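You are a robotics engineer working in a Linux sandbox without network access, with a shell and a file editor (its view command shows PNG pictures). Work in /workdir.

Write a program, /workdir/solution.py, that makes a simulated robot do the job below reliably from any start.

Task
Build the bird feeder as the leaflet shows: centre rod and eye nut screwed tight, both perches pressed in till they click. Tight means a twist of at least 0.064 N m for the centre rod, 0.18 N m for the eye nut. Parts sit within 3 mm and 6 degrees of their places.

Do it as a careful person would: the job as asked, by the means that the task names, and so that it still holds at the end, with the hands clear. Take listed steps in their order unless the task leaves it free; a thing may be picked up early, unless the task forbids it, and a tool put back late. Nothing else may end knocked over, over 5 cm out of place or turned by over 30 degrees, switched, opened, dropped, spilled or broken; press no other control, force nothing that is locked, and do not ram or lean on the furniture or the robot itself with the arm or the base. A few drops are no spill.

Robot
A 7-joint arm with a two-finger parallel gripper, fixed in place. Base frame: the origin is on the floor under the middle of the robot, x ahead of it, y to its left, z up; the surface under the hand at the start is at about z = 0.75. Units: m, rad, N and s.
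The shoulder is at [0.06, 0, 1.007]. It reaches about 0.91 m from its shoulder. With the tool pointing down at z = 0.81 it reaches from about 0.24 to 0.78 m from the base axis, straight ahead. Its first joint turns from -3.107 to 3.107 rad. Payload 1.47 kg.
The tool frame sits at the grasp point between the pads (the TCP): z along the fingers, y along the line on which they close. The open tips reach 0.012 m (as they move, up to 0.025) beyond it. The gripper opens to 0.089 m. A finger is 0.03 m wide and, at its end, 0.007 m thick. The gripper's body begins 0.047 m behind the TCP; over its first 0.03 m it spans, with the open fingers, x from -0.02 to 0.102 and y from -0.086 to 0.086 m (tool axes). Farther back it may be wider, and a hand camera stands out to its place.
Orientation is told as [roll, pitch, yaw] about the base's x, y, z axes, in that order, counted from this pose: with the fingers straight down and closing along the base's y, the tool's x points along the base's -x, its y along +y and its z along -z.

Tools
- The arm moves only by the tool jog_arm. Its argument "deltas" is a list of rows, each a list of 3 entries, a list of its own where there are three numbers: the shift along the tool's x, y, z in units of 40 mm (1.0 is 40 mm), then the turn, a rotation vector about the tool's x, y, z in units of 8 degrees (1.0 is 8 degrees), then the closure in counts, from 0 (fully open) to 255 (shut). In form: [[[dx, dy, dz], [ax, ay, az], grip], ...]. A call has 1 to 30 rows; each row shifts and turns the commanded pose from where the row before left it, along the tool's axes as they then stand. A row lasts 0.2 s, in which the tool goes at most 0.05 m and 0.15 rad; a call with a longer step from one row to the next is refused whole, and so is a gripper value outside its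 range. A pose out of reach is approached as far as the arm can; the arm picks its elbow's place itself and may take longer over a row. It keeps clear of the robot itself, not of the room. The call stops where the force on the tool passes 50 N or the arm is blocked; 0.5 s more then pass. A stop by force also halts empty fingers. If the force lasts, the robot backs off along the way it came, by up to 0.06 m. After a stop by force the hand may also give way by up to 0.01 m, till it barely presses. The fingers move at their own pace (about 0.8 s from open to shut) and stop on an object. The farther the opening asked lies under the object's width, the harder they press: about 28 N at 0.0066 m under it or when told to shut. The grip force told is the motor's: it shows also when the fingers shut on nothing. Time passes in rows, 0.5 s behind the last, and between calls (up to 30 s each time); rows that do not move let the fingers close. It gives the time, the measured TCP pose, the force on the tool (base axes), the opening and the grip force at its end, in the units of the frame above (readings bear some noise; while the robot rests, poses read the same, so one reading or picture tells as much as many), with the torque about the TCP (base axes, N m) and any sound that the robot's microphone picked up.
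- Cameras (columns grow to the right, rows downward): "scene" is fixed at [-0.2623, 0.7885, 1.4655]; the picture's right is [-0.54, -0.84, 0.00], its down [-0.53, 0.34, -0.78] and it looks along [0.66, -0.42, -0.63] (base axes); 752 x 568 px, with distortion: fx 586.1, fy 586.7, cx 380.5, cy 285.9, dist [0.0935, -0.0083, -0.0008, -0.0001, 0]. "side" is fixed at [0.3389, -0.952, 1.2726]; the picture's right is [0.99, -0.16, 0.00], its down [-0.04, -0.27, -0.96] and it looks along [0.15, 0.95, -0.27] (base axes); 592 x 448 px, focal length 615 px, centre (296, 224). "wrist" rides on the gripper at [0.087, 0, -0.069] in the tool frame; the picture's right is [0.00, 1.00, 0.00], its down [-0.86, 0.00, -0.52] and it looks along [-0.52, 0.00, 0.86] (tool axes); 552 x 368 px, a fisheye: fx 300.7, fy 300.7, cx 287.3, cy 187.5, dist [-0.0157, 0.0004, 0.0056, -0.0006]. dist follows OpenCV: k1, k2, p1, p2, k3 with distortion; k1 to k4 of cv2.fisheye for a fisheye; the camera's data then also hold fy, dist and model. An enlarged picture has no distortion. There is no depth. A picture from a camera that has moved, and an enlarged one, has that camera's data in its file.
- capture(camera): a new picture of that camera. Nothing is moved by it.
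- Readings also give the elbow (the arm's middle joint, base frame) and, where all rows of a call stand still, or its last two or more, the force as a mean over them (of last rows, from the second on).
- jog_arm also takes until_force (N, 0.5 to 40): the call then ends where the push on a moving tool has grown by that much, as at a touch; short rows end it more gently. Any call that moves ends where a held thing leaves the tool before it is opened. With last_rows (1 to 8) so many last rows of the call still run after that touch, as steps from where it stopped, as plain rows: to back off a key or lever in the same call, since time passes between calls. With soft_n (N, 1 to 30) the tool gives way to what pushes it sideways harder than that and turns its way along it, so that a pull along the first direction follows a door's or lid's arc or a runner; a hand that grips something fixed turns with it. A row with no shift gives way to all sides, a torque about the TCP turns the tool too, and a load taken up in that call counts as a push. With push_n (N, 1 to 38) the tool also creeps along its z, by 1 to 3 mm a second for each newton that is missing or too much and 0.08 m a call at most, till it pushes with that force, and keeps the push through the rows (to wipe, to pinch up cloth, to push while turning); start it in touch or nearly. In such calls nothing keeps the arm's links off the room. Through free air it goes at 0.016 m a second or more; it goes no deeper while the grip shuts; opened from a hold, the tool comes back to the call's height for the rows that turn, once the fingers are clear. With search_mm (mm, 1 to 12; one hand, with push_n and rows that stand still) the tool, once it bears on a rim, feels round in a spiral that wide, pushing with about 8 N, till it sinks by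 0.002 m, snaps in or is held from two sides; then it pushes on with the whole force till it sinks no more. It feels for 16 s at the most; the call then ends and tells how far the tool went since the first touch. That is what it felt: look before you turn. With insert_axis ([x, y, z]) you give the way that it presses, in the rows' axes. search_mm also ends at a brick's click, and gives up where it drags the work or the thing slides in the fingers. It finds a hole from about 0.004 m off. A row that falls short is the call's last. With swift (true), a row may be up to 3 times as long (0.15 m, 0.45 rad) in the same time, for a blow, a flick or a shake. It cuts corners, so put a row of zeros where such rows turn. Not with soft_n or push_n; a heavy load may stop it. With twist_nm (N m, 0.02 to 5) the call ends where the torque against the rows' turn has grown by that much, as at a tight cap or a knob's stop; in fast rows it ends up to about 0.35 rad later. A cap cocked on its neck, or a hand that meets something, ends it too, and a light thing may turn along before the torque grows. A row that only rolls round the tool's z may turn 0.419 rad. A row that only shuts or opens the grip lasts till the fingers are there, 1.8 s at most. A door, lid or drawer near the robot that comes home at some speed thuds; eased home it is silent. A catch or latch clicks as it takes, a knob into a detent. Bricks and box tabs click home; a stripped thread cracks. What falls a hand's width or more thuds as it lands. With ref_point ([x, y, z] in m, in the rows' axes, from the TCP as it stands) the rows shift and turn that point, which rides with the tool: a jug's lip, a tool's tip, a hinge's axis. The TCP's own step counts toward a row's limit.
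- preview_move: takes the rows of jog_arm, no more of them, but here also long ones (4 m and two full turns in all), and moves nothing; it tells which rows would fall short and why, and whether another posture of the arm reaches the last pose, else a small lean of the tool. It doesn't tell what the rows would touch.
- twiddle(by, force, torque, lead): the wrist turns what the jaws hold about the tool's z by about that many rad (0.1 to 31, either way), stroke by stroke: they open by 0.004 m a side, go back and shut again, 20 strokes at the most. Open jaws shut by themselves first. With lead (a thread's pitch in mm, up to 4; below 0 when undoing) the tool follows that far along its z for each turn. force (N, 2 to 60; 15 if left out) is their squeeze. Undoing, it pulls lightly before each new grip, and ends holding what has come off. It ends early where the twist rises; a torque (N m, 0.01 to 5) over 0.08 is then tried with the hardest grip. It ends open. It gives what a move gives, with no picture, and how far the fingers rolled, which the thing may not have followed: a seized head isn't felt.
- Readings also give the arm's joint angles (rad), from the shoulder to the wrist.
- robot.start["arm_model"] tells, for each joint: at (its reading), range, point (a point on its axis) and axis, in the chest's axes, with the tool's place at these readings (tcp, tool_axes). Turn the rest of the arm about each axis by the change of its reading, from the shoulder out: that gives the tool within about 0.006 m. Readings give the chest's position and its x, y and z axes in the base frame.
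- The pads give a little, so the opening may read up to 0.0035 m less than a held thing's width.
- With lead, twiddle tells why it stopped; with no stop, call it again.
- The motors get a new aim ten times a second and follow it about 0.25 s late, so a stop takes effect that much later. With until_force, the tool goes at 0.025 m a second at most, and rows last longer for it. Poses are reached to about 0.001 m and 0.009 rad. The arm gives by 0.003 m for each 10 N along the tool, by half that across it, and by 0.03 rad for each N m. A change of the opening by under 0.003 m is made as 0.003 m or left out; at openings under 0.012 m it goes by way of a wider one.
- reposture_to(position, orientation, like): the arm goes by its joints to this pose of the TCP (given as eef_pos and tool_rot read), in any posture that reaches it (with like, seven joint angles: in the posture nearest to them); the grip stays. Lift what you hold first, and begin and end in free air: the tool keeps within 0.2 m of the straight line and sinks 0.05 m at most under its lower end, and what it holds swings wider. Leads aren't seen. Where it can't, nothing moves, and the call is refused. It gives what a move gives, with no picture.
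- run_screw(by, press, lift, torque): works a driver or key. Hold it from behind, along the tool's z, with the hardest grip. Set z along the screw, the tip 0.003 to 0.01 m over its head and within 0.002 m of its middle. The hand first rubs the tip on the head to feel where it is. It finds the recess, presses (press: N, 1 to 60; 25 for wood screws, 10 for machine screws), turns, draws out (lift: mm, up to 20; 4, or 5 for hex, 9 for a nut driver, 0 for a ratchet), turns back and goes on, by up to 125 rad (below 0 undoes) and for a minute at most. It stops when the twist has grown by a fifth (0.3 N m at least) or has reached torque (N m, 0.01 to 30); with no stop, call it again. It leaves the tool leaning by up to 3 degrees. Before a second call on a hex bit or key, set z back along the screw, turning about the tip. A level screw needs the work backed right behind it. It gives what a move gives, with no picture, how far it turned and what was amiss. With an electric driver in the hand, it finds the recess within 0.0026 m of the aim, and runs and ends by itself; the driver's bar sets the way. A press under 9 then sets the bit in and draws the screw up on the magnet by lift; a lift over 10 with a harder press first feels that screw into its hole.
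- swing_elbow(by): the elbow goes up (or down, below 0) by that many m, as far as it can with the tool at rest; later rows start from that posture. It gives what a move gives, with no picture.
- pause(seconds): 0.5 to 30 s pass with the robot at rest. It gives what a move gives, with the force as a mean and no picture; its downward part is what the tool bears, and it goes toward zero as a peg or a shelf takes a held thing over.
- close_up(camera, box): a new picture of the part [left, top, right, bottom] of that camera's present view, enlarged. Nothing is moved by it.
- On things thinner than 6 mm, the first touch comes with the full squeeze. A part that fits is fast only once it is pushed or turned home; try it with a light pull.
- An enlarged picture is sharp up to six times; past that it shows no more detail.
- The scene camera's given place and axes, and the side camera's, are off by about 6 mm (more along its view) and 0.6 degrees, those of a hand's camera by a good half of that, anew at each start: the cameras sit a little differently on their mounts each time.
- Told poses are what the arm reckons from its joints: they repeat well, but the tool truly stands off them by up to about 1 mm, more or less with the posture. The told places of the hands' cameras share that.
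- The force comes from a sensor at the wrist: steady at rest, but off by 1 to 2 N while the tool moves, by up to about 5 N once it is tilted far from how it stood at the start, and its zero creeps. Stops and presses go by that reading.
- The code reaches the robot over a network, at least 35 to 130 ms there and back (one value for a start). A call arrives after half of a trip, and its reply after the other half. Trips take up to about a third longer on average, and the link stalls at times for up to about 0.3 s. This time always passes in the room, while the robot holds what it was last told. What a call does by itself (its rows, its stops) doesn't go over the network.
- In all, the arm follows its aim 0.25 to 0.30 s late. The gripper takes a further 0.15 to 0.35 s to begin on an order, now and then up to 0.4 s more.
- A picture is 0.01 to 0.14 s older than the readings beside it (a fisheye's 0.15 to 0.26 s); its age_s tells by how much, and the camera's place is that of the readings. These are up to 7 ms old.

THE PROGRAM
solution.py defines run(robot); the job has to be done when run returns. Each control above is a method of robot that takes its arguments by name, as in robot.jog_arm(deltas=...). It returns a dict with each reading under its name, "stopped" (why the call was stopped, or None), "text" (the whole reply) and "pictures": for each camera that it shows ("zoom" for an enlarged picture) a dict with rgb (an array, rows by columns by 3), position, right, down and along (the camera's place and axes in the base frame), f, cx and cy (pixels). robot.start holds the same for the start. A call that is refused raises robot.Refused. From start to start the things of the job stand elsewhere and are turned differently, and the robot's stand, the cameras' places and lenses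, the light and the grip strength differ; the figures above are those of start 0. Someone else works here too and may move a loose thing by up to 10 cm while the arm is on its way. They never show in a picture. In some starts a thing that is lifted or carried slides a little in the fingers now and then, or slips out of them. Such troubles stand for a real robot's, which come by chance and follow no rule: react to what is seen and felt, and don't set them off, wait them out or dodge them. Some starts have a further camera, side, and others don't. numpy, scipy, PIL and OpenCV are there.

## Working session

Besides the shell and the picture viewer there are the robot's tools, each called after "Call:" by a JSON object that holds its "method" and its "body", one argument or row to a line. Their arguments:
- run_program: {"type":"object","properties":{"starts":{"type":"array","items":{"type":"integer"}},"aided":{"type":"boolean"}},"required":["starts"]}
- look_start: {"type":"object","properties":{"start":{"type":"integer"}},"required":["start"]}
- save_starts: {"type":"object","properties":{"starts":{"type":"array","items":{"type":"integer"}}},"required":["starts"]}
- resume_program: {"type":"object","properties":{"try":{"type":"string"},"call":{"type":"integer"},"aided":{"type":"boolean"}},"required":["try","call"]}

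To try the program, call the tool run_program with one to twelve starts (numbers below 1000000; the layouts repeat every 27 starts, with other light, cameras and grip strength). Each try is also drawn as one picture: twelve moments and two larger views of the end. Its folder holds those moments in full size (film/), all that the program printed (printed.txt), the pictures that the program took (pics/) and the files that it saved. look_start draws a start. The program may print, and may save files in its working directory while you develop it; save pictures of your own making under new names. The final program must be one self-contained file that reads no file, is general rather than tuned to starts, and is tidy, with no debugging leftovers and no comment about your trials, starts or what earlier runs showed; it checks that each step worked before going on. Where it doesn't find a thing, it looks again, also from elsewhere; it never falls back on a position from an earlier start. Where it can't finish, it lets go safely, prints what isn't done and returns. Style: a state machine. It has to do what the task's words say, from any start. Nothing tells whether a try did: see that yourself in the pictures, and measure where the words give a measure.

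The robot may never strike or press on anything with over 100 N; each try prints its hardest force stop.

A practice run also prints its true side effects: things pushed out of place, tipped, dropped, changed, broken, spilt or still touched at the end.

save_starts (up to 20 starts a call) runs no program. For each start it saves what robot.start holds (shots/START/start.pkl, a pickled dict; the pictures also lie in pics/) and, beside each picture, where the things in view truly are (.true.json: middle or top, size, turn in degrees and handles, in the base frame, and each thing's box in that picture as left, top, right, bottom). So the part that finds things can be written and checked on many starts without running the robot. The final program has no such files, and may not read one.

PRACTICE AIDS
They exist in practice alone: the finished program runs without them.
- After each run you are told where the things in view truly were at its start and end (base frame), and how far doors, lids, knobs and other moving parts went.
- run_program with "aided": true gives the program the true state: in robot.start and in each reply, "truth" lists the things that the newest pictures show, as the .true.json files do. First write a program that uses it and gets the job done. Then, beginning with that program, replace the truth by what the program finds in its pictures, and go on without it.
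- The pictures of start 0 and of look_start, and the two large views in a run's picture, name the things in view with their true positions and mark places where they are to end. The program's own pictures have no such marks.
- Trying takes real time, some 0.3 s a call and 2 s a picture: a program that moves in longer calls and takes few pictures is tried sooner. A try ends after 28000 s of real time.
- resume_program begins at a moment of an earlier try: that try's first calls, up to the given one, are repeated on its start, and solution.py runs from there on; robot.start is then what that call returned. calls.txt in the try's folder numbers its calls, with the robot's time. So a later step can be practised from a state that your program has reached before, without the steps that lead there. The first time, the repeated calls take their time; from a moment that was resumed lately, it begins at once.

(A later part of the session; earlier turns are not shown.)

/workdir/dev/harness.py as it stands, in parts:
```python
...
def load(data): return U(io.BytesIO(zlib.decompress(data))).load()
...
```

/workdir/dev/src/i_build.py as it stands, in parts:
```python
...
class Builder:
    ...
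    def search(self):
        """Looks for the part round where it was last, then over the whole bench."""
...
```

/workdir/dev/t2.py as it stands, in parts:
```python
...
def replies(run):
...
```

```bash
cd /workdir/dev; python3 - <<'EOF'
import re
def show(run,a,b):
    print(run)
    for l in open(f'/workdir/runs/{run}/replies.txt'):
        n=int(l.split()[0])
        if a<=n<=b and 'close_up' not in l[:20]:
            g=lambda k:(re.search(k+r': (\[.*?\]|[^|]*)',l) or [0,''])[1].strip()
            print(n,l.split(' clock')[0].split(' ',1)[1][:14],g('eef_pos'),g('tool_rot'),g('joint angles'),g('elbow'))
show('045_start5417',655,690)
show('045_start5417',705,740)
show('045_start5422',352,370)
import glob
for f in sorted(glob.glob('/workdir/runs/04[1-5]*/replies.txt')):
    js=[(int(l.split()[0]),eval(m[1])) for l in open(f) if (m:=re.search(r'joint angles: (\[.*?\])',l))]
    print(f.split('/')[3],'max|j3| %.2f'%max(abs(j[2]) for n,j in js),'n>1.0:',sum(abs(j[2])>1 for n,j in js),'min j2 %.2f'%min(j[1] for n,j in js),'max|j1| %.2f'%max(abs(j[0]) for n,j in js))
EOF
```

```text
045_start5417
659 jog_arm {'unti [0.4592, -0.0088, 0.9111] [0.0, -0.005, -1.571] [-0.358, -0.173, 0.328, 2.388, 0.063, 0.918, -1.642] [0.0648, 0.016, 1.3042]
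660 jog_arm {} 1 [0.459, -0.0091, 0.9094] [0.0, -0.005, -1.571] [-0.358, -0.171, 0.328, 2.391, 0.063, 0.913, -1.642] [0.0648, 0.016, 1.3042]
661 jog_arm {} 5 [0.4593, -0.0092, 0.9398] [0.002, -0.005, -1.571] [-0.412, -0.218, 0.374, 2.339, 0.087, 1.007, -1.665] [0.0531, 0.024, 1.3041]
662 jog_arm {} 13 [0.3581, 0.0767, 1.0597] [-0.004, -0.241, -0.715] [-0.091, -0.754, 0.356, 2.416, 0.051, 1.299, -2.244] [-0.102, 0.033, 1.254]
663 jog_arm {} 1 [0.3582, 0.0768, 1.0598] [-0.003, -0.241, -0.718] [-0.093, -0.752, 0.356, 2.414, 0.051, 1.3, -2.243] [-0.102, 0.0329, 1.2551]
668 jog_arm {} 27 [0.553, 0.3864, 0.9028] [-0.002, 0.365, 3.037] [-1.461, -0.846, 1.936, 1.73, 0.695, 0.853, 0.422] [0.083, 0.236, 1.1871]
669 reposture_to { [0.5517, 0.3875, 0.9023] [0.002, 0.372, 3.04] [-1.382, -1.398, 1.468, 1.677, 1.323, 1.286, 0.173] [0.0569, 0.2921, 1.0631]
670 reposture_to { [0.5525, 0.3867, 0.902] [0.002, 0.372, 3.039] [-1.538, -1.869, 1.035, 1.676, 1.784, 1.747, 0.168] [0.0958, 0.2889, 0.9471]
671 jog_arm {} 1 [0.5515, 0.387, 0.902] [0.0, 0.37, 3.038] [-1.524, -1.845, 1.061, 1.676, 1.759, 1.724, 0.164] [0.0921, 0.291, 0.9519]
672 jog_arm {} 2 [0.5513, 0.3874, 0.9023] [0.0, 0.37, 3.038] [-1.522, -1.847, 1.059, 1.676, 1.759, 1.726, 0.164] [0.0921, 0.291, 0.9519]
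674 jog_arm {} 16 [0.578, 0.4294, 0.8944] [-0.004, -0.12, -1.848] [-2.061, -1.44, 1.283, 0.682, 1.613, 1.93, -0.925] [0.2399, 0.2311, 1.0601]
675 jog_arm {} 1 [0.5782, 0.4292, 0.8944] [-0.002, -0.12, -1.85] [-2.059, -1.44, 1.283, 0.686, 1.614, 1.929, -0.925] [0.2399, 0.2311, 1.0601]
677 jog_arm {} 1 [0.5782, 0.4292, 0.8944] [-0.002, -0.12, -1.85] [-2.059, -1.44, 1.283, 0.686, 1.614, 1.929, -0.925] [0.2399, 0.2311, 1.0601]
678 jog_arm {} 16 [0.5702, 0.3672, 0.8882] [0.023, 1.035, -1.351] [-1.911, -1.279, 1.703, 1.73, 2.159, 2.011, -2.107] [0.204, 0.2491, 1.0849]
679 jog_arm {} 2 [0.5706, 0.3671, 0.8388] [0.021, 1.035, -1.352] [-1.93, -1.351, 1.766, 1.723, 2.213, 1.986, -2.155] [0.21, 0.252, 1.061]
680 jog_arm {} 2 [0.5702, 0.3673, 0.8385] [0.023, 1.037, -1.351] [-1.929, -1.351, 1.766, 1.724, 2.213, 1.988, -2.157] [0.2091, 0.2521, 1.0612]
682 jog_arm {'unti [0.5711, 0.3672, 0.7909] [0.023, 1.037, -1.351] [-1.957, -1.408, 1.84, 1.695, 2.253, 1.946, -2.206] [0.217, 0.2509, 1.041]
683 jog_arm {} 1 [0.5712, 0.3671, 0.7908] [0.023, 1.037, -1.351] [-1.958, -1.408, 1.84, 1.695, 2.253, 1.946, -2.206] [0.217, 0.2509, 1.041]
684 jog_arm {} 5 [0.5711, 0.3668, 0.8157] [0.023, 1.035, -1.349] [-1.944, -1.372, 1.806, 1.712, 2.224, 1.963, -2.185] [0.2131, 0.251, 1.0529]
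685 jog_arm {} 2 [0.5711, 0.3668, 0.8154] [0.023, 1.035, -1.351] [-1.944, -1.372, 1.806, 1.71, 2.224, 1.963, -2.185] [0.2131, 0.251, 1.0529]
689 jog_arm {} 30 [0.5584, -0.1613, 0.9009] [-0.532, -0.618, 2.372] [-2.922, -1.241, 1.614, 1.461, 1.557, 2.304, -0.166] [0.343, 0.01, 1.0999]
690 jog_arm {} 9 [0.5573, -0.2079, 0.9003] [-0.332, -0.7, 2.065] [-3.061, -1.309, 1.566, 1.321, 1.625, 2.353, 0.084] [0.3458, -0.0301, 1.083]
045_start5417
705 jog_arm {} 3 [0.556, -0.2085, 0.9086] [-0.319, -0.7, 2.049] [-3.061, -1.292, 1.564, 1.319, 1.609, 2.354, 0.098] [0.3452, -0.03, 1.0879]
706 jog_arm {} 1 [0.5557, -0.2072, 0.9138] [-0.319, -0.7, 2.049] [-3.058, -1.283, 1.56, 1.319, 1.604, 2.36, 0.103] [0.344, -0.0291, 1.091]
707 jog_arm {} 30 [0.5707, 0.2933, 0.8928] [-0.471, 0.946, -1.97] [-1.974, -1.3, 1.632, 1.829, 2.112, 2.142, -1.857] [0.2189, 0.2399, 1.082]
708 jog_arm {} 3 [0.5734, 0.3678, 0.8891] [0.016, 1.035, -1.361] [-1.911, -1.354, 1.648, 1.724, 2.243, 2.065, -2.058] [0.2051, 0.253, 1.0661]
709 jog_arm {} 1 [0.5714, 0.367, 0.89] [0.029, 1.037, -1.341] [-1.908, -1.353, 1.644, 1.731, 2.241, 2.072, -2.072] [0.204, 0.2529, 1.0661]
710 jog_arm {} 2 [0.5716, 0.367, 0.8324] [0.029, 1.037, -1.341] [-1.923, -1.431, 1.721, 1.724, 2.3, 2.037, -2.129] [0.2091, 0.2551, 1.0401]
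711 jog_arm {'unti [0.5715, 0.3671, 0.8124] [0.029, 1.037, -1.341] [-1.932, -1.452, 1.752, 1.714, 2.314, 2.018, -2.15] [0.2109, 0.255, 1.032]
712 jog_arm {} 2 [0.5715, 0.3671, 0.8127] [0.029, 1.037, -1.341] [-1.93, -1.452, 1.752, 1.716, 2.314, 2.018, -2.15] [0.2109, 0.255, 1.032]
716 jog_arm {} 1 [0.5715, 0.367, 0.8127] [0.029, 1.037, -1.341] [-1.93, -1.452, 1.752, 1.716, 2.314, 2.018, -2.15] [0.2109, 0.255, 1.032]
717 jog_arm {'unti [0.5713, 0.3668, 0.7907] [0.029, 1.038, -1.34] [-1.943, -1.475, 1.787, 1.702, 2.33, 1.997, -2.175] [0.214, 0.2541, 1.024]
718 jog_arm {} 1 [0.5713, 0.3668, 0.7907] [0.03, 1.037, -1.34] [-1.943, -1.475, 1.787, 1.702, 2.33, 1.997, -2.175] [0.214, 0.2541, 1.024]
719 jog_arm {} 5 [0.5709, 0.367, 0.8206] [0.03, 1.037, -1.34] [-1.927, -1.431, 1.747, 1.721, 2.295, 2.018, -2.15] [0.2101, 0.2553, 1.039]
720 jog_arm {} 30 [0.5527, 0.3868, 0.8961] [0.023, 0.325, 3.112] [-1.494, -1.707, 1.192, 1.639, 1.639, 1.632, 0.08] [0.0862, 0.2962, 0.9861]
721 jog_arm {} 1 [0.552, 0.3874, 0.8995] [-0.005, 0.37, 3.039] [-1.464, -1.728, 1.189, 1.676, 1.646, 1.597, 0.15] [0.0769, 0.2959, 0.9802]
722 jog_arm {} 1 [0.5517, 0.3875, 0.8991] [-0.007, 0.37, 3.039] [-1.463, -1.728, 1.19, 1.677, 1.646, 1.595, 0.148] [0.0769, 0.2959, 0.9802]
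724 jog_arm {} 16 [0.5781, 0.4307, 0.8914] [-0.002, -0.119, -1.845] [-2.051, -1.426, 1.344, 0.691, 1.557, 1.901, -0.93] [0.2379, 0.2319, 1.0609]
725 jog_arm {} 1 [0.5786, 0.4303, 0.8916] [-0.002, -0.117, -1.848] [-2.049, -1.426, 1.344, 0.695, 1.557, 1.901, -0.929] [0.2379, 0.2319, 1.0609]
727 jog_arm {} 1 [0.5786, 0.4303, 0.8916] [-0.002, -0.117, -1.848] [-2.049, -1.426, 1.344, 0.695, 1.557, 1.901, -0.929] [0.2379, 0.2319, 1.0609]
728 jog_arm {} 30 [0.5693, 0.3803, 0.8931] [-0.145, -0.609, 2.104] [-1.841, -1.278, 1.583, 1.541, 1.834, 1.862, 0.93] [0.1859, 0.2559, 1.0909]
729 jog_arm {} 3 [0.569, 0.3744, 0.8896] [0.002, -0.66, 1.768] [-1.805, -1.25, 1.609, 1.625, 1.847, 1.81, 1.155] [0.1762, 0.2591, 1.0978]
730 jog_arm {} 2 [0.5689, 0.3744, 0.8408] [0.002, -0.66, 1.77] [-1.806, -1.314, 1.669, 1.651, 1.906, 1.768, 1.108] [0.177, 0.265, 1.0769]
731 jog_arm {} 2 [0.5687, 0.3746, 0.8408] [0.002, -0.658, 1.77] [-1.806, -1.314, 1.667, 1.651, 1.904, 1.768, 1.108] [0.177, 0.265, 1.0769]
733 jog_arm {'unti [0.5703, 0.3755, 0.7927] [-0.002, -0.651, 1.78] [-1.82, -1.381, 1.728, 1.639, 1.958, 1.723, 1.07] [0.182, 0.2669, 1.0541]
734 jog_arm {} 1 [0.5702, 0.3756, 0.7928] [-0.002, -0.651, 1.78] [-1.82, -1.381, 1.728, 1.639, 1.958, 1.723, 1.07] [0.182, 0.2669, 1.0541]
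735 jog_arm {} 5 [0.5694, 0.3758, 0.8173] [-0.002, -0.649, 1.78] [-1.813, -1.344, 1.698, 1.642, 1.923, 1.742, 1.087] [0.1791, 0.2658, 1.0661]
736 jog_arm {} 2 [0.5695, 0.3757, 0.8171] [-0.002, -0.649, 1.78] [-1.813, -1.344, 1.698, 1.642, 1.925, 1.742, 1.087] [0.1801, 0.2661, 1.066]
740 jog_arm {} 30 [0.5433, -0.1865, 0.8947] [-0.642, 0.913, -2.739] [-2.946, -1.306, 1.616, 1.773, 1.881, 2.414, -2.053] [0.348, 0.003, 1.081]
045_start5422
354 jog_arm {} 1 [0.4635, 0.377, 0.8316] [-0.003, -0.667, -2.354] [0.649, 1.326, 0.59, 0.387, -0.513, 2.154, 0.091] [0.277, 0.2022, 1.0348]
355 jog_arm {'unti [0.4609, 0.3749, 0.8237] [-0.052, -0.684, -2.332] [0.714, 1.279, 0.136, 0.456, -0.098, 2.096, -0.01] [0.2789, 0.1991, 1.042]
356 jog_arm {} 1 [0.4609, 0.3752, 0.8237] [-0.052, -0.682, -2.332] [0.714, 1.279, 0.138, 0.456, -0.098, 2.096, -0.01] [0.2792, 0.199, 1.041]
357 jog_arm {'unti [0.4598, 0.3748, 0.8242] [-0.077, -0.686, -2.316] [0.721, 1.309, 0.098, 0.4, -0.054, 2.126, -0.03] [0.2789, 0.2, 1.032]
358 jog_arm {} 1 [0.46, 0.3749, 0.8243] [-0.077, -0.686, -2.316] [0.721, 1.309, 0.098, 0.398, -0.054, 2.124, -0.03] [0.2789, 0.2, 1.032]
359 jog_arm {} 1 [0.4616, 0.3752, 0.8242] [-0.056, -0.68, -2.33] [0.728, 1.328, 0.093, 0.361, -0.063, 2.136, -0.024] [0.2781, 0.2011, 1.027]
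360 jog_arm {'unti [0.4609, 0.3746, 0.8244] [-0.066, -0.684, -2.323] [0.721, 1.295, 0.101, 0.424, -0.063, 2.11, -0.026] [0.2789, 0.1988, 1.0369]
361 jog_arm {} 1 [0.4609, 0.3748, 0.8245] [-0.066, -0.684, -2.323] [0.721, 1.295, 0.101, 0.424, -0.063, 2.11, -0.026] [0.2789, 0.1988, 1.0369]
362 jog_arm {} 4 [0.4605, 0.3751, 0.824] [-0.052, -0.684, -2.33] [0.728, 1.321, 0.096, 0.377, -0.068, 2.131, -0.023] [0.278, 0.2009, 1.0291]
363 jog_arm {} 1 [0.4604, 0.3749, 0.824] [-0.052, -0.684, -2.332] [0.728, 1.321, 0.096, 0.377, -0.068, 2.131, -0.023] [0.278, 0.2009, 1.0291]
366 jog_arm {} 1 [0.4604, 0.3746, 0.8238] [-0.052, -0.686, -2.33] [0.728, 1.318, 0.096, 0.382, -0.068, 2.131, -0.023] [0.278, 0.201, 1.0299]
367 jog_arm {} 1 [0.46, 0.3747, 0.8236] [-0.042, -0.688, -2.335] [0.731, 1.314, 0.093, 0.391, -0.07, 2.128, -0.019] [0.278, 0.2021, 1.031]
368 jog_arm {} 1 [0.4599, 0.3745, 0.8236] [-0.042, -0.689, -2.337] [0.731, 1.314, 0.093, 0.391, -0.07, 2.128, -0.019] [0.278, 0.2021, 1.031]
369 jog_arm {} 29 [0.5479, 0.2027, 0.8765] [-0.03, 0.977, -2.647] [-0.728, 0.648, 1.197, 2.621, 0.314, -0.773, -0.784] [0.236, -0.091, 1.229]
370 jog_arm {} 1 [0.5482, 0.2048, 0.8866] [0.004, 0.983, -2.622] [-0.73, 0.604, 1.216, 2.623, 0.335, -0.761, -0.775] [0.2281, -0.0839, 1.2379]
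041_start2724 max|j3| 0.93 n>1.0: 0 min j2 -0.56 max|j1| 1.67
041_start5400 max|j3| 0.96 n>1.0: 0 min j2 -0.33 max|j1| 1.77
041_start5401 max|j3| 0.87 n>1.0: 0 min j2 -0.77 max|j1| 1.47
041_start5402 max|j3| 0.90 n>1.0: 0 min j2 -0.65 max|j1| 1.98
041_start5403 max|j3| 0.82 n>1.0: 0 min j2 -0.51 max|j1| 1.87
041_start5404 max|j3| 0.78 n>1.0: 0 min j2 -0.35 max|j1| 1.68
041_start5419 max|j3| 1.29 n>1.0: 1 min j2 -0.71 max|j1| 1.72
041_start5420 max|j3| 1.02 n>1.0: 2 min j2 -0.84 max|j1| 1.13
042_start5405 max|j3| 0.89 n>1.0: 0 min j2 -1.22 max|j1| 1.83
042_start5406 max|j3| 0.75 n>1.0: 0 min j2 -0.57 max|j1| 1.98
042_start5407 max|j3| 0.87 n>1.0: 0 min j2 -0.87 max|j1| 1.50
042_start5408 max|j3| 0.83 n>1.0: 0 min j2 -0.58 max|j1| 1.75
042_start5409 max|j3| 0.81 n>1.0: 0 min j2 -0.58 max|j1| 2.12
042_start5410 max|j3| 1.30 n>1.0: 1 min j2 -0.84 max|j1| 1.49
042_start5411 max|j3| 0.92 n>1.0: 0 min j2 -0.89 max|j1| 1.77
042_start5412 max|j3| 1.00 n>1.0: 0 min j2 -1.19 max|j1| 1.21
043_start5406 max|j3| 0.71 n>1.0: 0 min j2 -0.63 max|j1| 1.58
045_start5416 max|j3| 0.89 n>1.0: 0 min j2 -0.37 max|j1| 1.85
045_start5417 max|j3| 1.94 n>1.0: 273 min j2 -1.87 max|j1| 3.06
045_start5422 max|j3| 1.26 n>1.0: 4 min j2 -0.72 max|j1| 1.71
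```

```bash
cd /workdir/runs/045_start5416 && python3 -c "
import cv2,numpy as np
ims=[cv2.imread(f) for f in ['show_0280_022.jpg','show_0280_023.jpg','show_0280_024.jpg','show_0287_025.jpg']]
ims=[cv2.resize(i,(int(i.shape[1]*400/i.shape[0]),400)) for i in ims]
cv2.imwrite('/tmp/v.png',np.hstack(ims))"; cd /workdir/dev; cat src/c_vision.py | sed -n 60,175p
```

```text
        mask = np.zeros(self.rgb.shape[:2], np.uint8)
        place = inverse(self.pose) @ pose
        for solid in shape.solids:
            corners = apply(place, solid.corners)
            corners = corners[corners[:, 2] > 8]
            if len(corners) > 2:
                pixels = np.clip(corners[:, :2] / corners[:, 2:] * self.focal + self.centre, -8000, 8000)
                cv2.fillConvexPoly(mask, cv2.convexHull((4 * pixels).round().astype(np.int32)), 1, shift=2)
        return mask

    def tint(self, colour):
        """How much each pixel has of a colour, from 0 to 1."""
        red, green, blue = np.moveaxis(np.log(self.smooth + 6), -1, 0)
        warm, yellow = red - green, green - blue
        margins = {"wood": [warm + yellow - 0.55, 2 * (warm - 0.14), 0.6 * warm + 0.45 - yellow],
                   "gold": [yellow - 0.6 * warm - 0.45, warm + 0.12],
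                   "green": [yellow - warm - 0.55, -warm - 0.2],
                   "blue": [2 * (0.15 - yellow), -2 * warm],
                   "grey": [3 * (0.1 - np.abs(warm)), 3 * (0.12 - np.abs(yellow))]}[colour]
        return np.clip(0.5 + np.min(margins, axis=0) / 0.2, 0, 1)

    def reduced(self, focal):
        """The same view with no longer a focal length than this."""
        scale = min(1.0, focal / self.focal)
        rgb = cv2.resize(self.rgb, None, fx=scale, fy=scale, interpolation=cv2.INTER_AREA)
        cx, cy = (self.centre + 0.5) * scale - 0.5
        return View({"rgb": rgb, "f": self.focal * scale, "cx": cx, "cy": cy, "position": self.eye / 1000,
                     "down": self.pose[:3, 1], "along": self.pose[:3, 2]}, blockers=self.blockers)


Sighting = collections.namedtuple("Sighting", "pose share length")


def support(sighting):
    """By how much of its outline a sighting has found more edges than chance would give."""
    return (sighting.share - 0.35) * sighting.length


def nudged(pose, six, pivot):
    """A pose after a small motion that is told in the axes of a pivot, which rides with it."""
    return pose @ pivot @ motion(six) @ inverse(pivot)


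class Probes:
    """Short scans across the visible outlines of a shape, and the edges that they meet."""

    SPACING = 7.0
    FAINT = 0.018

    def __init__(self, shape, pose, view, others, span, pivot=np.eye(4)):
        self.span = span
        eye = apply(inverse(pose), view.eye)
        lines = shape.outline(eye)
        ends = view.project(apply(pose, lines))
        index, share = along_lines(np.linalg.norm(ends[:, 1] - ends[:, 0], axis=1) / self.SPACING)
        points = lines[index, 0] * (1 - share) + lines[index, 1] * share
        pixels = view.project(apply(pose, points))
        keep = view.shows(pixels, 3)
        if keep.any():
            keep[keep] = (shape.entry(eye, points[keep], -0.25) == 1) & view.sees(apply(pose, points[keep]), others)
        self.points, self.pixels, index = points[keep], pixels[keep], index[keep]
        along = ends[index, 1] - ends[index, 0]
        length = np.linalg.norm(along, axis=1, keepdims=True) + 1e-9
        self.worth = np.minimum(length[:, 0] / self.SPACING, 1.0)
        along /= length
        self.across = along[:, ::-1] * (1, -1)
        self.slopes = np.zeros((len(index), 6))
        for k, step in enumerate(np.diag([0.01] * 3 + [1e-4] * 3)):
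            moved = view.project(apply(nudged(pose, step, pivot), self.points))
            self.slopes[:, k] = ((moved - self.pixels) * self.across).sum(1) / step[k]
        self.strength = self.scan(view, along) if len(index) else np.zeros((0, 2 * span + 1))

    def scan(self, view, along):
        steps = np.arange(-self.span - 1, self.span + 2)[None, :, None]
        profile = 0
        for side in (-2.5, 0, 2.5):
            where = ((self.pixels + side * along)[:, None] + steps * self.across[:, None]).astype(np.float32)
            profile += cv2.remap(view.tones, where, None, cv2.INTER_LINEAR, borderMode=cv2.BORDER_REPLICATE) / 3
        change = (profile[:, 2:] - profile[:, :-2]) / 2
        grey = change.mean(2, keepdims=True)
        return np.sqrt(grey[..., 0] ** 2 + 4 * ((change - grey) ** 2).mean(2))

    def peaks(self):
        """For each scan, how much of an edge each pixel is, from 0 to 1."""
        strength = np.pad(self.strength, ((0, 0), (1, 1)), mode="edge")
        top = (self.strength > strength[:, :-2]) & (self.strength >= strength[:, 2:])
        return top * self.strength ** 2 / (self.strength ** 2 + self.FAINT ** 2) * self.worth[:, None]

    def nearest(self, width):
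        """The offset of the edge that each scan meets near its middle, and its weight."""
        peaks = self.peaks()
        steps = np.arange(-self.span, self.span + 1)
        best = np.clip((peaks * self.strength ** 0.5 * np.exp(-0.5 * (steps / width) ** 2)).argmax(1),
                       1, 2 * self.span - 1)
        rows = np.arange(len(best))
        low, mid, high = (self.strength[rows, best + k] for k in (-1, 0, 1))
        fine = np.clip(0.5 * (low - high) / np.minimum(low - 2 * mid + high, -1e-9), -0.5, 0.5)
        return steps[best] + fine, peaks[rows, best]


def search_edges(probes, spread, tries=2500):
    """The motion within the spread that puts the most scans on an edge."""
    span = probes[0].span
    peaks = np.concatenate([probe.peaks() for probe in probes])
    slopes = np.concatenate([probe.slopes for probe in probes])
    thin = len(peaks) // 500 + 1
    peaks, slopes = np.pad(peaks[::thin], ((0, 0), (1, 1))), slopes[::thin]
    rows = np.arange(len(peaks))
    chance = np.random.default_rng(0)
    moves, scale, blur = np.zeros((1, 6)), 0.5, max(span / 9, 1.2)
    while True:
        blurred = gaussian_filter1d(peaks, blur, axis=1, mode="constant") * blur * 2.5
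        blurred = np.tanh(1.3 * blurred)
        blurred[:, [0, -1]] = 0
        fresh = moves[chance.integers(len(moves), size=tries)] + chance.normal(size=(tries, 6)) * spread * scale
        moves = np.concatenate([moves, np.clip(fresh, -1.3 * spread, 1.3 * spread)])
```

View /tmp/v.png

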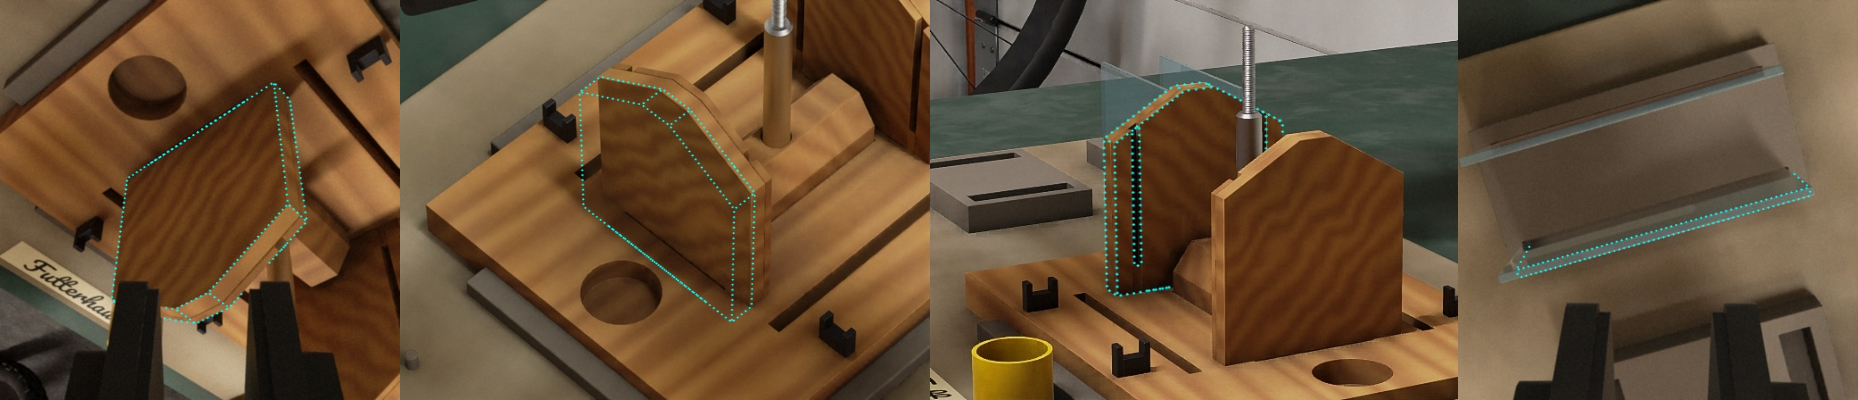

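```bash
cd /workdir/dev; cat src/c_vision.py | sed -n 175,224p; cat core.py | head -60; python3 - <<'EOF'
import pickle
d=pickle.load(open(sorted(__import__('glob').glob('/workdir/shots/*/start.pkl'))[0],'rb'))
print(d['arm_model']['range'])
EOF
```

```text
        moves = np.concatenate([moves, np.clip(fresh, -1.3 * spread, 1.3 * spread)])
        columns = np.clip(np.rint(moves @ slopes.T).astype(int) + span + 1, 0, 2 * span + 2)
        score = blurred[rows, columns].mean(1) - 0.008 * ((moves / (spread + 1e-9)) ** 2).sum(1)
        moves = moves[np.argsort(-score)[:20]]
        scale, blur, tries = scale * 0.4, max(blur * 0.6, 1.2), 800
        if scale < 0.02:
            return moves[0]


def fit(shape, pose, views, spread, others=(), pivot=np.eye(4), search=True):
    """Moves a shape, by about the spread (mm and degrees, about the pivot), till its outlines lie on edges.

    Returns the pose, the share of the visible outline that found an edge, and the length of that outline.
    """
    spread = np.concatenate([spread[:3], rad(spread[3:])])
    start = pose
    if not views:
        return Sighting(pose, 0.0, 0.0)
    if search:
        probes = [Probes(shape, pose, view, others, 2, pivot) for view in views]
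        sway = np.concatenate([np.linalg.norm(probe.slopes * spread, axis=1) for probe in probes])
        if len(sway) < 10:
            return Sighting(pose, 0.0, 0.0)
        span = int(np.clip(np.percentile(sway, 90) * 1.1, 5, 110))
        probes = [Probes(shape, pose, view, others, span, pivot) for view in views]
        pose = nudged(pose, search_edges(probes, spread), pivot)
    stiffness = 1 / (spread + 1e-6) ** 2
    for width in (3.0, 2.0, 1.5, 1.2, 1.2):
        probes = [Probes(shape, pose, view, others, 6, pivot) for view in views]
        if sum(len(probe.points) for probe in probes) < 10:
            return Sighting(pose, 0.0, 0.0)
        offsets, weights = np.concatenate([probe.nearest(width) for probe in probes], axis=1)
        slopes = np.concatenate([probe.slopes for probe in probes])
        step = settle(slopes, offsets, weights, 0.6 * width, stiffness, difference(start @ pivot, pose @ pivot))
        pose = nudged(pose, step, pivot)
    found = weights * np.exp(-0.5 * ((offsets - slopes @ step) / 1.5) ** 2)
    length = sum(probe.worth.sum() for probe in probes)
    return Sighting(pose, found.sum() / length, length)


def settle(slopes, offsets, weights, width, stiffness, strayed):
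    """The step that best explains the offsets, heedless of outliers and drawn back to where it began."""
    step = np.zeros(len(stiffness))
    for _ in range(4):
        trust = weights / (1 + ((offsets - slopes @ step) / width) ** 2) ** 2
        step = np.linalg.solve(slopes.T * trust @ slopes + np.diag(stiffness),
                               slopes.T * trust @ offsets - stiffness * strayed)
    return step


import glob,os
_d=os.path.dirname(os.path.abspath(__file__))
for _f in sorted(glob.glob(_d+'/src/*.py')):
    exec(compile(open(_f).read(),_f,'exec'))
exec(open(_d+'/harness.py').read())
def trace(*a): print('   ',*a)
def show(*a): pass
def ck(run,call,st='*'): return load(open(sorted(glob.glob(f'/workdir/runs/{run}/ck_{call:04d}_{st}.bin'))[0],'rb').read())[0]
import pickle,json,time,sys
from mont import mont
np.set_printoptions(suppress=True,linewidth=160,precision=2)
def draw(view,items,others=(),k=1,im=None,col=(0,255,255)):
    im=cv2.resize(view.rgb,None,fx=k,fy=k,interpolation=cv2.INTER_CUBIC) if im is None else im
    for sh,T in items:
        pr=Probes(sh,T,view,others,2)
        for u in pr.pixels: cv2.circle(im,tuple(int(round(((a+0.5)*k-0.5)*8)) for a in u),7,col,-1,cv2.LINE_AA,3)
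    return im
def truth(i):
    T={}
    for f in glob.glob(f'/workdir/shots/{i%27}/pics/*.true.json'):
        for x in json.load(open(f))['things']: T[(x['name'],tuple(x['centre']))]=x
    return list(T.values())
def trueboard(i):
    t=truth(i); rod=[x for x in t if 'rod' in x['name']][0]; pe=[x for x in t if 'perch' in x['name']][0]
    B=turn(Z*rad(pe['yaw'])); B[:3,3]=np.array(rod['centre'])*1000-B[:3,:3]@[-175,-105,0]; B[2,3]=762; return B
def startof(i): return pickle.load(open(f'/workdir/shots/{i}/start.pkl','rb'))
def deg6(d): return (np.array(d)*[1,1,1,57.3,57.3,57.3]).round(2)
def pfit(fn,p,obs,psig=2.0,its=4,tsig=(3,3,3,.025,.025,.025)):
    """obs: list of (views, pose)"""
    from scipy.optimize import least_squares
    p=np.array(p,float); Ts=[o[1] for o in obs]; n=len(p)
    for it in range(its):
        data=[]; sh=fn(p); shs=[fn(p+0.01*e) for e in np.eye(n)]
        for k,(o,T) in enumerate(zip(obs,Ts)):
          for v in o[0]:
            pr=Probes(sh,T,v,(),14); of,w=pr.nearest([6,4,2,2,2,2,2,2][it]); eye=apply(inverse(T),v.eye); lines=sh.outline(eye)
            d=lines[:,1]-lines[:,0]; t=np.clip(((pr.points[:,None]-lines[:,0])*d).sum(2)/((d*d).sum(1)+1e-12),0,1)
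            idx=np.linalg.norm(lines[:,0]+t[...,None]*d-pr.points[:,None],axis=2).argmin(1); t=t[np.arange(len(idx)),idx][:,None]
            pts=lambda L_:L_[idx,0]*(1-t)+L_[idx,1]*t
            Jp=np.array([((v.project(apply(T,pts(s.outline(eye))))-pr.pixels)*pr.across).sum(1)/0.01 for s in shs]).T
            data.append((k,of,w,pr.slopes,Jp))
        def res(x):
            return np.concatenate([np.sqrt(w)*(o-J@x[n+6*k:n+6+6*k]-Jp@x[:n]) for (k,o,w,J,Jp) in data]+[x[:n]/psig,x[n:]/np.tile(tsig,len(obs))])
        x=least_squares(res,np.zeros(n+6*len(obs)),loss='cauchy',f_scale=[2,1.5,.7,.7,.7,.7,.7,.7][it]).x
        p=p+x[:n]; Ts=[T@motion(x[n+6*k:n+6+6*k]) for k,T in enumerate(Ts)]
    print(fn.__name__,p.round(2),np.median(abs(res(x))).round(2))
    return p,Ts
def picmap(run):
    """dev call number -> picture file (pictures that the program asked for)"""
    d=sorted(glob.glob(f'/workdir/runs/{run}*'))[0]
    calls=[int(l.split()[0]) for l in open(d+'/replies.txt') if l.split()[1] in ('close_up','capture')]
    fs=sorted((f for f in glob.glob(d+'/pics/*.png') if not os.path.basename(f).startswith('000')),key=lambda f:int(os.path.basename(f).split('_')[0]))
    assert len(fs)==len(calls),(len(fs),len(calls))
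    return dict(zip(calls,fs))
def pic(f):
    p=json.load(open(f[:-4]+'.json')); p['rgb']=cv2.imread(f)[...,::-1].copy(); return p
Plan.__new__.__defaults__=(None,)
[[-3.05433, 3.05433], [-2.02458, 2.05949], [-3.05433, 3.05433], [-0.05236, 3.15905], [-3.05433, 3.05433], [-1.65806, 3.10669], [-3.05433, 3.05433]]
```

```bash
cd /workdir/dev; cat src/g_eyes.py; sed -n 1,30p ../runs/045_start5416/trace.txt | cut -c1-200; grep -h "room" ../runs/04[125]_*/trace.txt | cut -c1-150 | head -50
```

```text
# ----------------------------------------------------------------------------------------------
# The cameras
# ----------------------------------------------------------------------------------------------
class Eyes:
    """Takes pictures with the hand camera, whose true place on its mount it works out, and with the fixed ones."""

    def __init__(self, robot, arm, bench, pilot):
        self.robot, self.arm, self.bench, self.pilot = robot, arm, bench, pilot
        self.lenses = robot.start["pictures"]
        self.mount = inverse(arm.pose) @ View(self.lenses["wrist"]).pose
        self.correction = np.eye(4)
        self.fixed = {name: View(picture) for name, picture in self.lenses.items() if name != "wrist"}

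    def hand_view(self, picture):
        fingers = Shape()
        fingers.solids = hand_shape(round(self.arm.gap)).solids[:12]
        picture = {**picture, "position": apply(self.arm.pose, self.mount[:3, 3]) / 1000}
        return View(picture, self.correction, [(fingers, self.arm.pose)])

    def wide(self):
        self.arm.calm()
        return self.hand_view(self.robot.capture(camera="wrist")["pictures"]["wrist"])

    def enlarged(self, camera, pixels, margin):
        """An enlarged picture of the part of a camera's view that holds these pixels."""
        size = np.array(self.lenses[camera]["rgb"].shape[1::-1])
        low, high = np.clip([pixels.min(0) - margin, pixels.max(0) + margin], 0, size)
        half = np.maximum((high - low) / 2, 46)
        middle = np.clip((low + high) / 2, half, size - half)
        box = np.concatenate([middle - half, middle + half]).round().astype(int).tolist()
        return self.robot.close_up(camera=camera, box=box)["pictures"]["zoom"]

    def close(self, points, margin=8):
        """An enlarged picture of these points from the hand camera."""
        self.arm.calm()
        lens = self.lenses["wrist"]
        local = apply(inverse(self.arm.pose @ self.mount), points)
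        sideways = np.linalg.norm(local[:, :2], axis=1, keepdims=True) + 1e-9
        pixels = local[:, :2] / sideways * np.arctan2(sideways, local[:, 2:]) * lens["f"] + (lens["cx"], lens["cy"])
        return self.hand_view(self.enlarged("wrist", pixels, margin))

    def from_the_room(self, points=None):
        """Pictures from the fixed cameras, whole or enlarged round the points."""
        self.arm.calm()
        views = []
        for camera, whole in self.fixed.items():
            if points is None:
                picture = self.robot.capture(camera=camera)["pictures"][camera]
            else:
                picture = self.enlarged(camera, whole.project(points), 12)
            views.append(View(picture, inverse(whole.told) @ whole.pose, self.arm.body()))
        return views

    def standpoint(self, target, distance, azimuth, slant):
        """The tool's pose with the camera looking at a target, towards an azimuth and so far off the vertical."""
        along = pointing(azimuth, slant)
        return frame(target - distance * along, pointing(azimuth, slant + np.pi / 2), along) @ inverse(self.mount)

    def go_to_see(self, target, distance, azimuth, slant, most=180):
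        """Brings the camera before a target, as near to the wanted direction as the arm can. Says whether it could."""
        veers = [veer for veer in (0, 15, -15, 30, -30, 50, -50, 75, -75, 110, -110, 180) if abs(veer) <= most]
        choices = itertools.product(veers, (0, -15, 15, 30), (0, 60))
        for veer, dip, back in sorted(choices, key=lambda c: abs(c[0]) + 1.5 * abs(c[1]) + 0.5 * c[2]):
            tool = self.standpoint(target, distance + back, azimuth + rad(veer), slant + rad(dip))
            if self.pilot.can_stand(tool, 25):
                with contextlib.suppress(Short):
                    self.pilot.travel(tool)
                    return True
                break
        return False

    def look_at(self, centre, shape, azimuth, slant, most=180):
        """A close picture, in a list, of a shape with its middle at this point; no picture if the arm can't."""
        if self.go_to_see(centre, 190 + 1.3 * shape.radius, azimuth, slant, most):
            return [self.close(ball(centre, shape.radius + 8), 4)]
        return []

    def look_round(self, centre, shape, count=2):
        """Close pictures of a shape from above and from one or two sides."""
        return joined(self.look_at(centre, shape, heading(centre) + rad(azimuth), rad(slant))
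                      for azimuth, slant in ((140, 10), (220, 38), (110, 40))[:count])

    def floor_in(self, view):
        """The floor as one picture shows it; it is looked for anew if it is not plainly about where it was."""
        board, doubt = self.bench.board, (8, 8, 10, 1, 1, 1.5)
        seen = fit(FLOOR, board, [view], doubt)
        found = None if seen.share > 0.85 else find_floor([view], board[2, 3])
        if found is None:
            return seen
        return fit(FLOOR, min(found, found @ HALF_TURN, key=lambda pose: apart(pose, board)[1]), [view], doubt)

    def calibrate(self, views, height_known):
        """Fits the board's pose and the camera's place on its mount to pictures of the floor from all round.

        Returns by how much the pictures still disagree.
        """
        start = self.bench.board
        spread = np.array([30, 30, 0.1 if height_known else 30, 0.002, 0.002, 0.1, 4, 4, 8, 0.008, 0.008, 0.008])
        sights = [(view, self.floor_in(view)) for view in views]
        trace("shares", [round(float(seen.share), 2) for _, seen in sights])
        marks = FLOOR.corners[FLOOR.corners[:, 2] > 1]
        sights = [(view, apply(inverse(view.pose) @ seen.pose, marks)) for view, seen in sights if seen.share > 0.75]
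        if len(sights) < 3:
            raise Setback("the floor is not seen well enough")

        def misses(guess):
            errors = []
            for view, found in sights:
                expected = apply(inverse(view.told @ motion(guess[6:])) @ start @ motion(guess[:6]), marks)
                errors.append((expected[:, :2] * found[:, 2:] / expected[:, 2:] - found[:, :2]).ravel() / 0.3)
            return np.concatenate([*errors, guess / spread])

        best = least_squares(misses, np.zeros(12), x_scale=spread, loss="soft_l1").x
        best = least_squares(misses, best, x_scale=spread, loss="cauchy").x
        self.bench.board, self.correction = start @ motion(best[:6]), motion(best[6:])
        for view in views:
            view.pose = view.told @ self.correction
        return 0.3 * np.median(np.abs(misses(best)[:-12]))

    def calibrate_room(self):
        """Moves the fixed cameras so that they see the floor where it is, and does without those that don't."""
        board, fixed = self.bench.board, {}
        for (camera, whole), view in zip(self.fixed.items(), self.from_the_room(apply(board, FLOOR.corners))):
            seen = fit(FLOOR, board, [view], (14, 14, 10, 0.5, 0.5, 0.7), self.bench.things(FLOOR, BOARD))
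            trace("room", camera, seen.share, seen.length, deg6(difference(board, seen.pose)))
            if seen.share > 0.55 and seen.length > 30:
                whole.pose = whole.told @ inverse(view.told) @ board @ inverse(seen.pose) @ view.pose
                fixed[camera] = whole
        self.fixed = fixed

    def show_to_room(self):
        """Holds what is in the fingers up, with its face to a fixed camera, if the arm can."""
        for whole, place, veer, lean in itertools.product(
                self.fixed.values(), ((0, -60, 230), (0, -60, 280), (0, 0, 280)), rad([0, 25, -25]), rad([25, 10])):
            spot = apply(self.bench.board, place)
            azimuth = heading(whole.eye - spot) + veer
            face = pointing(azimuth, lean + np.pi / 2)
            tool = frame(spot, face * np.copysign(1, face @ self.arm.aim[:3, 1]), pointing(azimuth, lean))
            if whole.shows(whole.project(ball(spot, 90))).all() and self.pilot.can_stand(tool, 20):
                return self.pilot.travel(tool)


    [0] t=0 find_board 
    [0] t=0 calibrate 
    shares [0.95, 0.95, 0.63, 0.95, 0.66]
    [21] t=30 touch_floor 
    shares [0.95, 0.95, 0.95, 0.95, 0.96]
    calibrated 0.14 [403.03 389.6  762.51] [ 1.29 -0.57 -2.91  0.14 -0.28  0.04]
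    [31] t=56 survey 
    racks [0.62, 0.44]
    room scene 0.65 516.83 [ 4.65  3.28 11.42  0.39 -0.1  -0.34]
    room side 0.97 354.56 [ 6.39  2.65  2.51 -0.05  0.11 -0.18]
    leaflet [ 78.15 242.2  -10.36]
    find roof [719.49 218.3  791.2 ] 2284.30 2.13 0.94
    find seed wedge [ 73.57 521.76 780.53] 521.62 0.70 0.78
    find first seed cup [421.29 141.66 778.46] 384.76 0.96 0.85
    find second seed cup [332.99 271.74 778.51] 310.52 0.85 0.77
    find eye nut [398.04 604.23 769.76] 479.03 1.22 0.87
    [52] t=80 choose 
    [52] t=80 locate centre rod
    seen at 0.75 0.81 [-0.39  0.04  0.88 -0.04  0.22 -0.01]
    moved [ 0.49 -0.86  0.18 -0.03  0.02  0.01] TRUE [0.1 0.4 0.5] tilt 0/0
    [60] t=122 take centre rod
    plan 0.00 True False 12 [ 0  0 80] [ 0.  0. -1.] 0.00 [-0. -0.  1.] [-0. -0.  1.]
    hover 0.80 [-1.03  0.67  0.2  -0.19 -0.11 -0.07]
    gap 12.00 [-0.51 -0.27  0.27] [ 0.52 -0.59 -0.38  0.06  0.05  0.45] None
    [67] t=135 lift centre rod
    in hand 0.67 0.67 197.90 [ 0.02 -0.03 -0.08] [ 0.    0.    0.   -0.    0.76 -0.  ] TRUE [-0.7  1.   0. ] tilt 0/0
    [72] t=138 carry centre rod
    [75] t=143 line_up centre rod
    floor 0.94 511.00 [-0.2  -0.53  0.22 -0.03 -0.01 -0.02]
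    in hand 0.66 0.66 195.27 [ 0.01 -0.06 -0.08] [-0.    0.   -0.   -0.    0.94 -0.  ] TRUE [-0.7 -0.4  1. ] tilt 0/0
    room scene 0.98 130.85 [ 1.11 -7.73 -7.86 -0.67 -0.05 -0.4 ]
    room side 0.97 354.65 [-3.14 -4.39 -3.48 -0.07  0.05 -0.08]
    room scene 0.98 508.11 [-0.37 -4.59 -5.51 -0.15 -0.13  0.3 ]
    room side 0.92 290.28 [-4.51  5.33 -0.15 -0.01 -0.08  0.44]
    room scene 0.97 535.96 [ 3.4   4.28 -6.09 -0.3   0.07 -0.38]
    room side 0.95 334.48 [-5.58  2.29  6.57  0.12  0.02  0.23]
    room scene 0.98 48.00 [ 0.85 -5.04 -1.22 -0.02  0.06 -0.38]
    room side 0.94 339.58 [ 0.52 -0.91 11.    0.06 -0.55 -0.03]
    room scene 0.97 522.86 [ 6.47 -1.45  0.65 -0.25 -0.09 -0.09]
    room side 0.97 370.90 [-5.43  3.86 -2.85 -0.1   0.05 -0.16]
    room scene 0.90 390.53 [-5.26 -9.62 -8.62 -0.76 -0.08 -0.32]
    room side 0.98 330.35 [-2.18  2.53 -3.09 -0.17  0.08 -0.44]
    room scene 0.90 294.31 [  1.96  -6.66 -10.15  -0.03  -0.52   0.  ]
    room side 0.95 330.68 [ -1.55 -13.33   2.37  -0.01   0.06   0.42]
    room scene 0.99 41.00 [-3.46  2.7  -1.13 -0.03 -0.02  0.36]
    room side 0.96 331.06 [-0.86  0.86  3.53  0.09 -0.13  0.11]
    room scene 0.00 0.00 [0. 0. 0. 0. 0. 0.]
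    room side 0.93 330.11 [ 4.96 -1.09  4.04  0.16 -0.25 -0.51]
    room scene 0.97 200.31 [-10.59  -8.75   9.01  -0.97   0.39  -0.38]
    room side 0.95 315.41 [-5.51  3.86 -1.51 -0.05  0.17 -0.01]
    room scene 0.98 557.63 [ 1.9  -0.88  6.56  0.06  0.05  0.05]
    room side 0.98 344.36 [-6.02  2.8  -0.9   0.28 -0.05  0.15]
    room scene 0.98 510.64 [-0.83 -5.71 -7.09  0.05  0.22  0.24]
    room side 0.97 397.12 [ 2.37  6.15 -7.31 -0.11 -0.21 -0.03]
    room scene 0.98 537.29 [11.11  0.11 -0.42 -0.3  -0.62 -0.43]
    room side 0.94 326.24 [ 6.29  9.   -2.53  0.13  0.13 -0.06]
    room scene 0.97 542.58 [ -2.08 -11.29   6.15  -0.32  -0.38  -0.21]
    room side 0.98 394.66 [-1.11  6.89  3.59  0.44 -0.2  -0.25]
    room scene 0.98 531.73 [-1.88  1.28  6.34  0.36  0.18 -0.4 ]
    room side 0.97 364.14 [ -0.45 -10.61   7.29   0.02   0.04   0.57]
    room scene 0.98 514.83 [-10.19   0.33  -7.76  -0.58   0.72   0.55]
    room side 0.96 229.35 [ 2.72 -0.63 -4.95 -0.06  0.22 -0.39]
    room scene 0.65 516.83 [ 4.65  3.28 11.42  0.39 -0.1  -0.34]
    room side 0.97 354.56 [ 6.39  2.65  2.51 -0.05  0.11 -0.18]
    room scene 0.96 528.78 [-1.11  8.28 -2.73 -0.06 -0.16  0.49]
    room side 0.96 365.23 [-2.77  9.44  1.87  0.17  0.01 -0.3 ]
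    room scene 0.00 0.00 [ 7.71 -8.53 -3.56  0.25  0.16  0.16]
    room side 0.98 372.78 [-3.15  0.65  5.73  0.39 -0.02  0.53]
```

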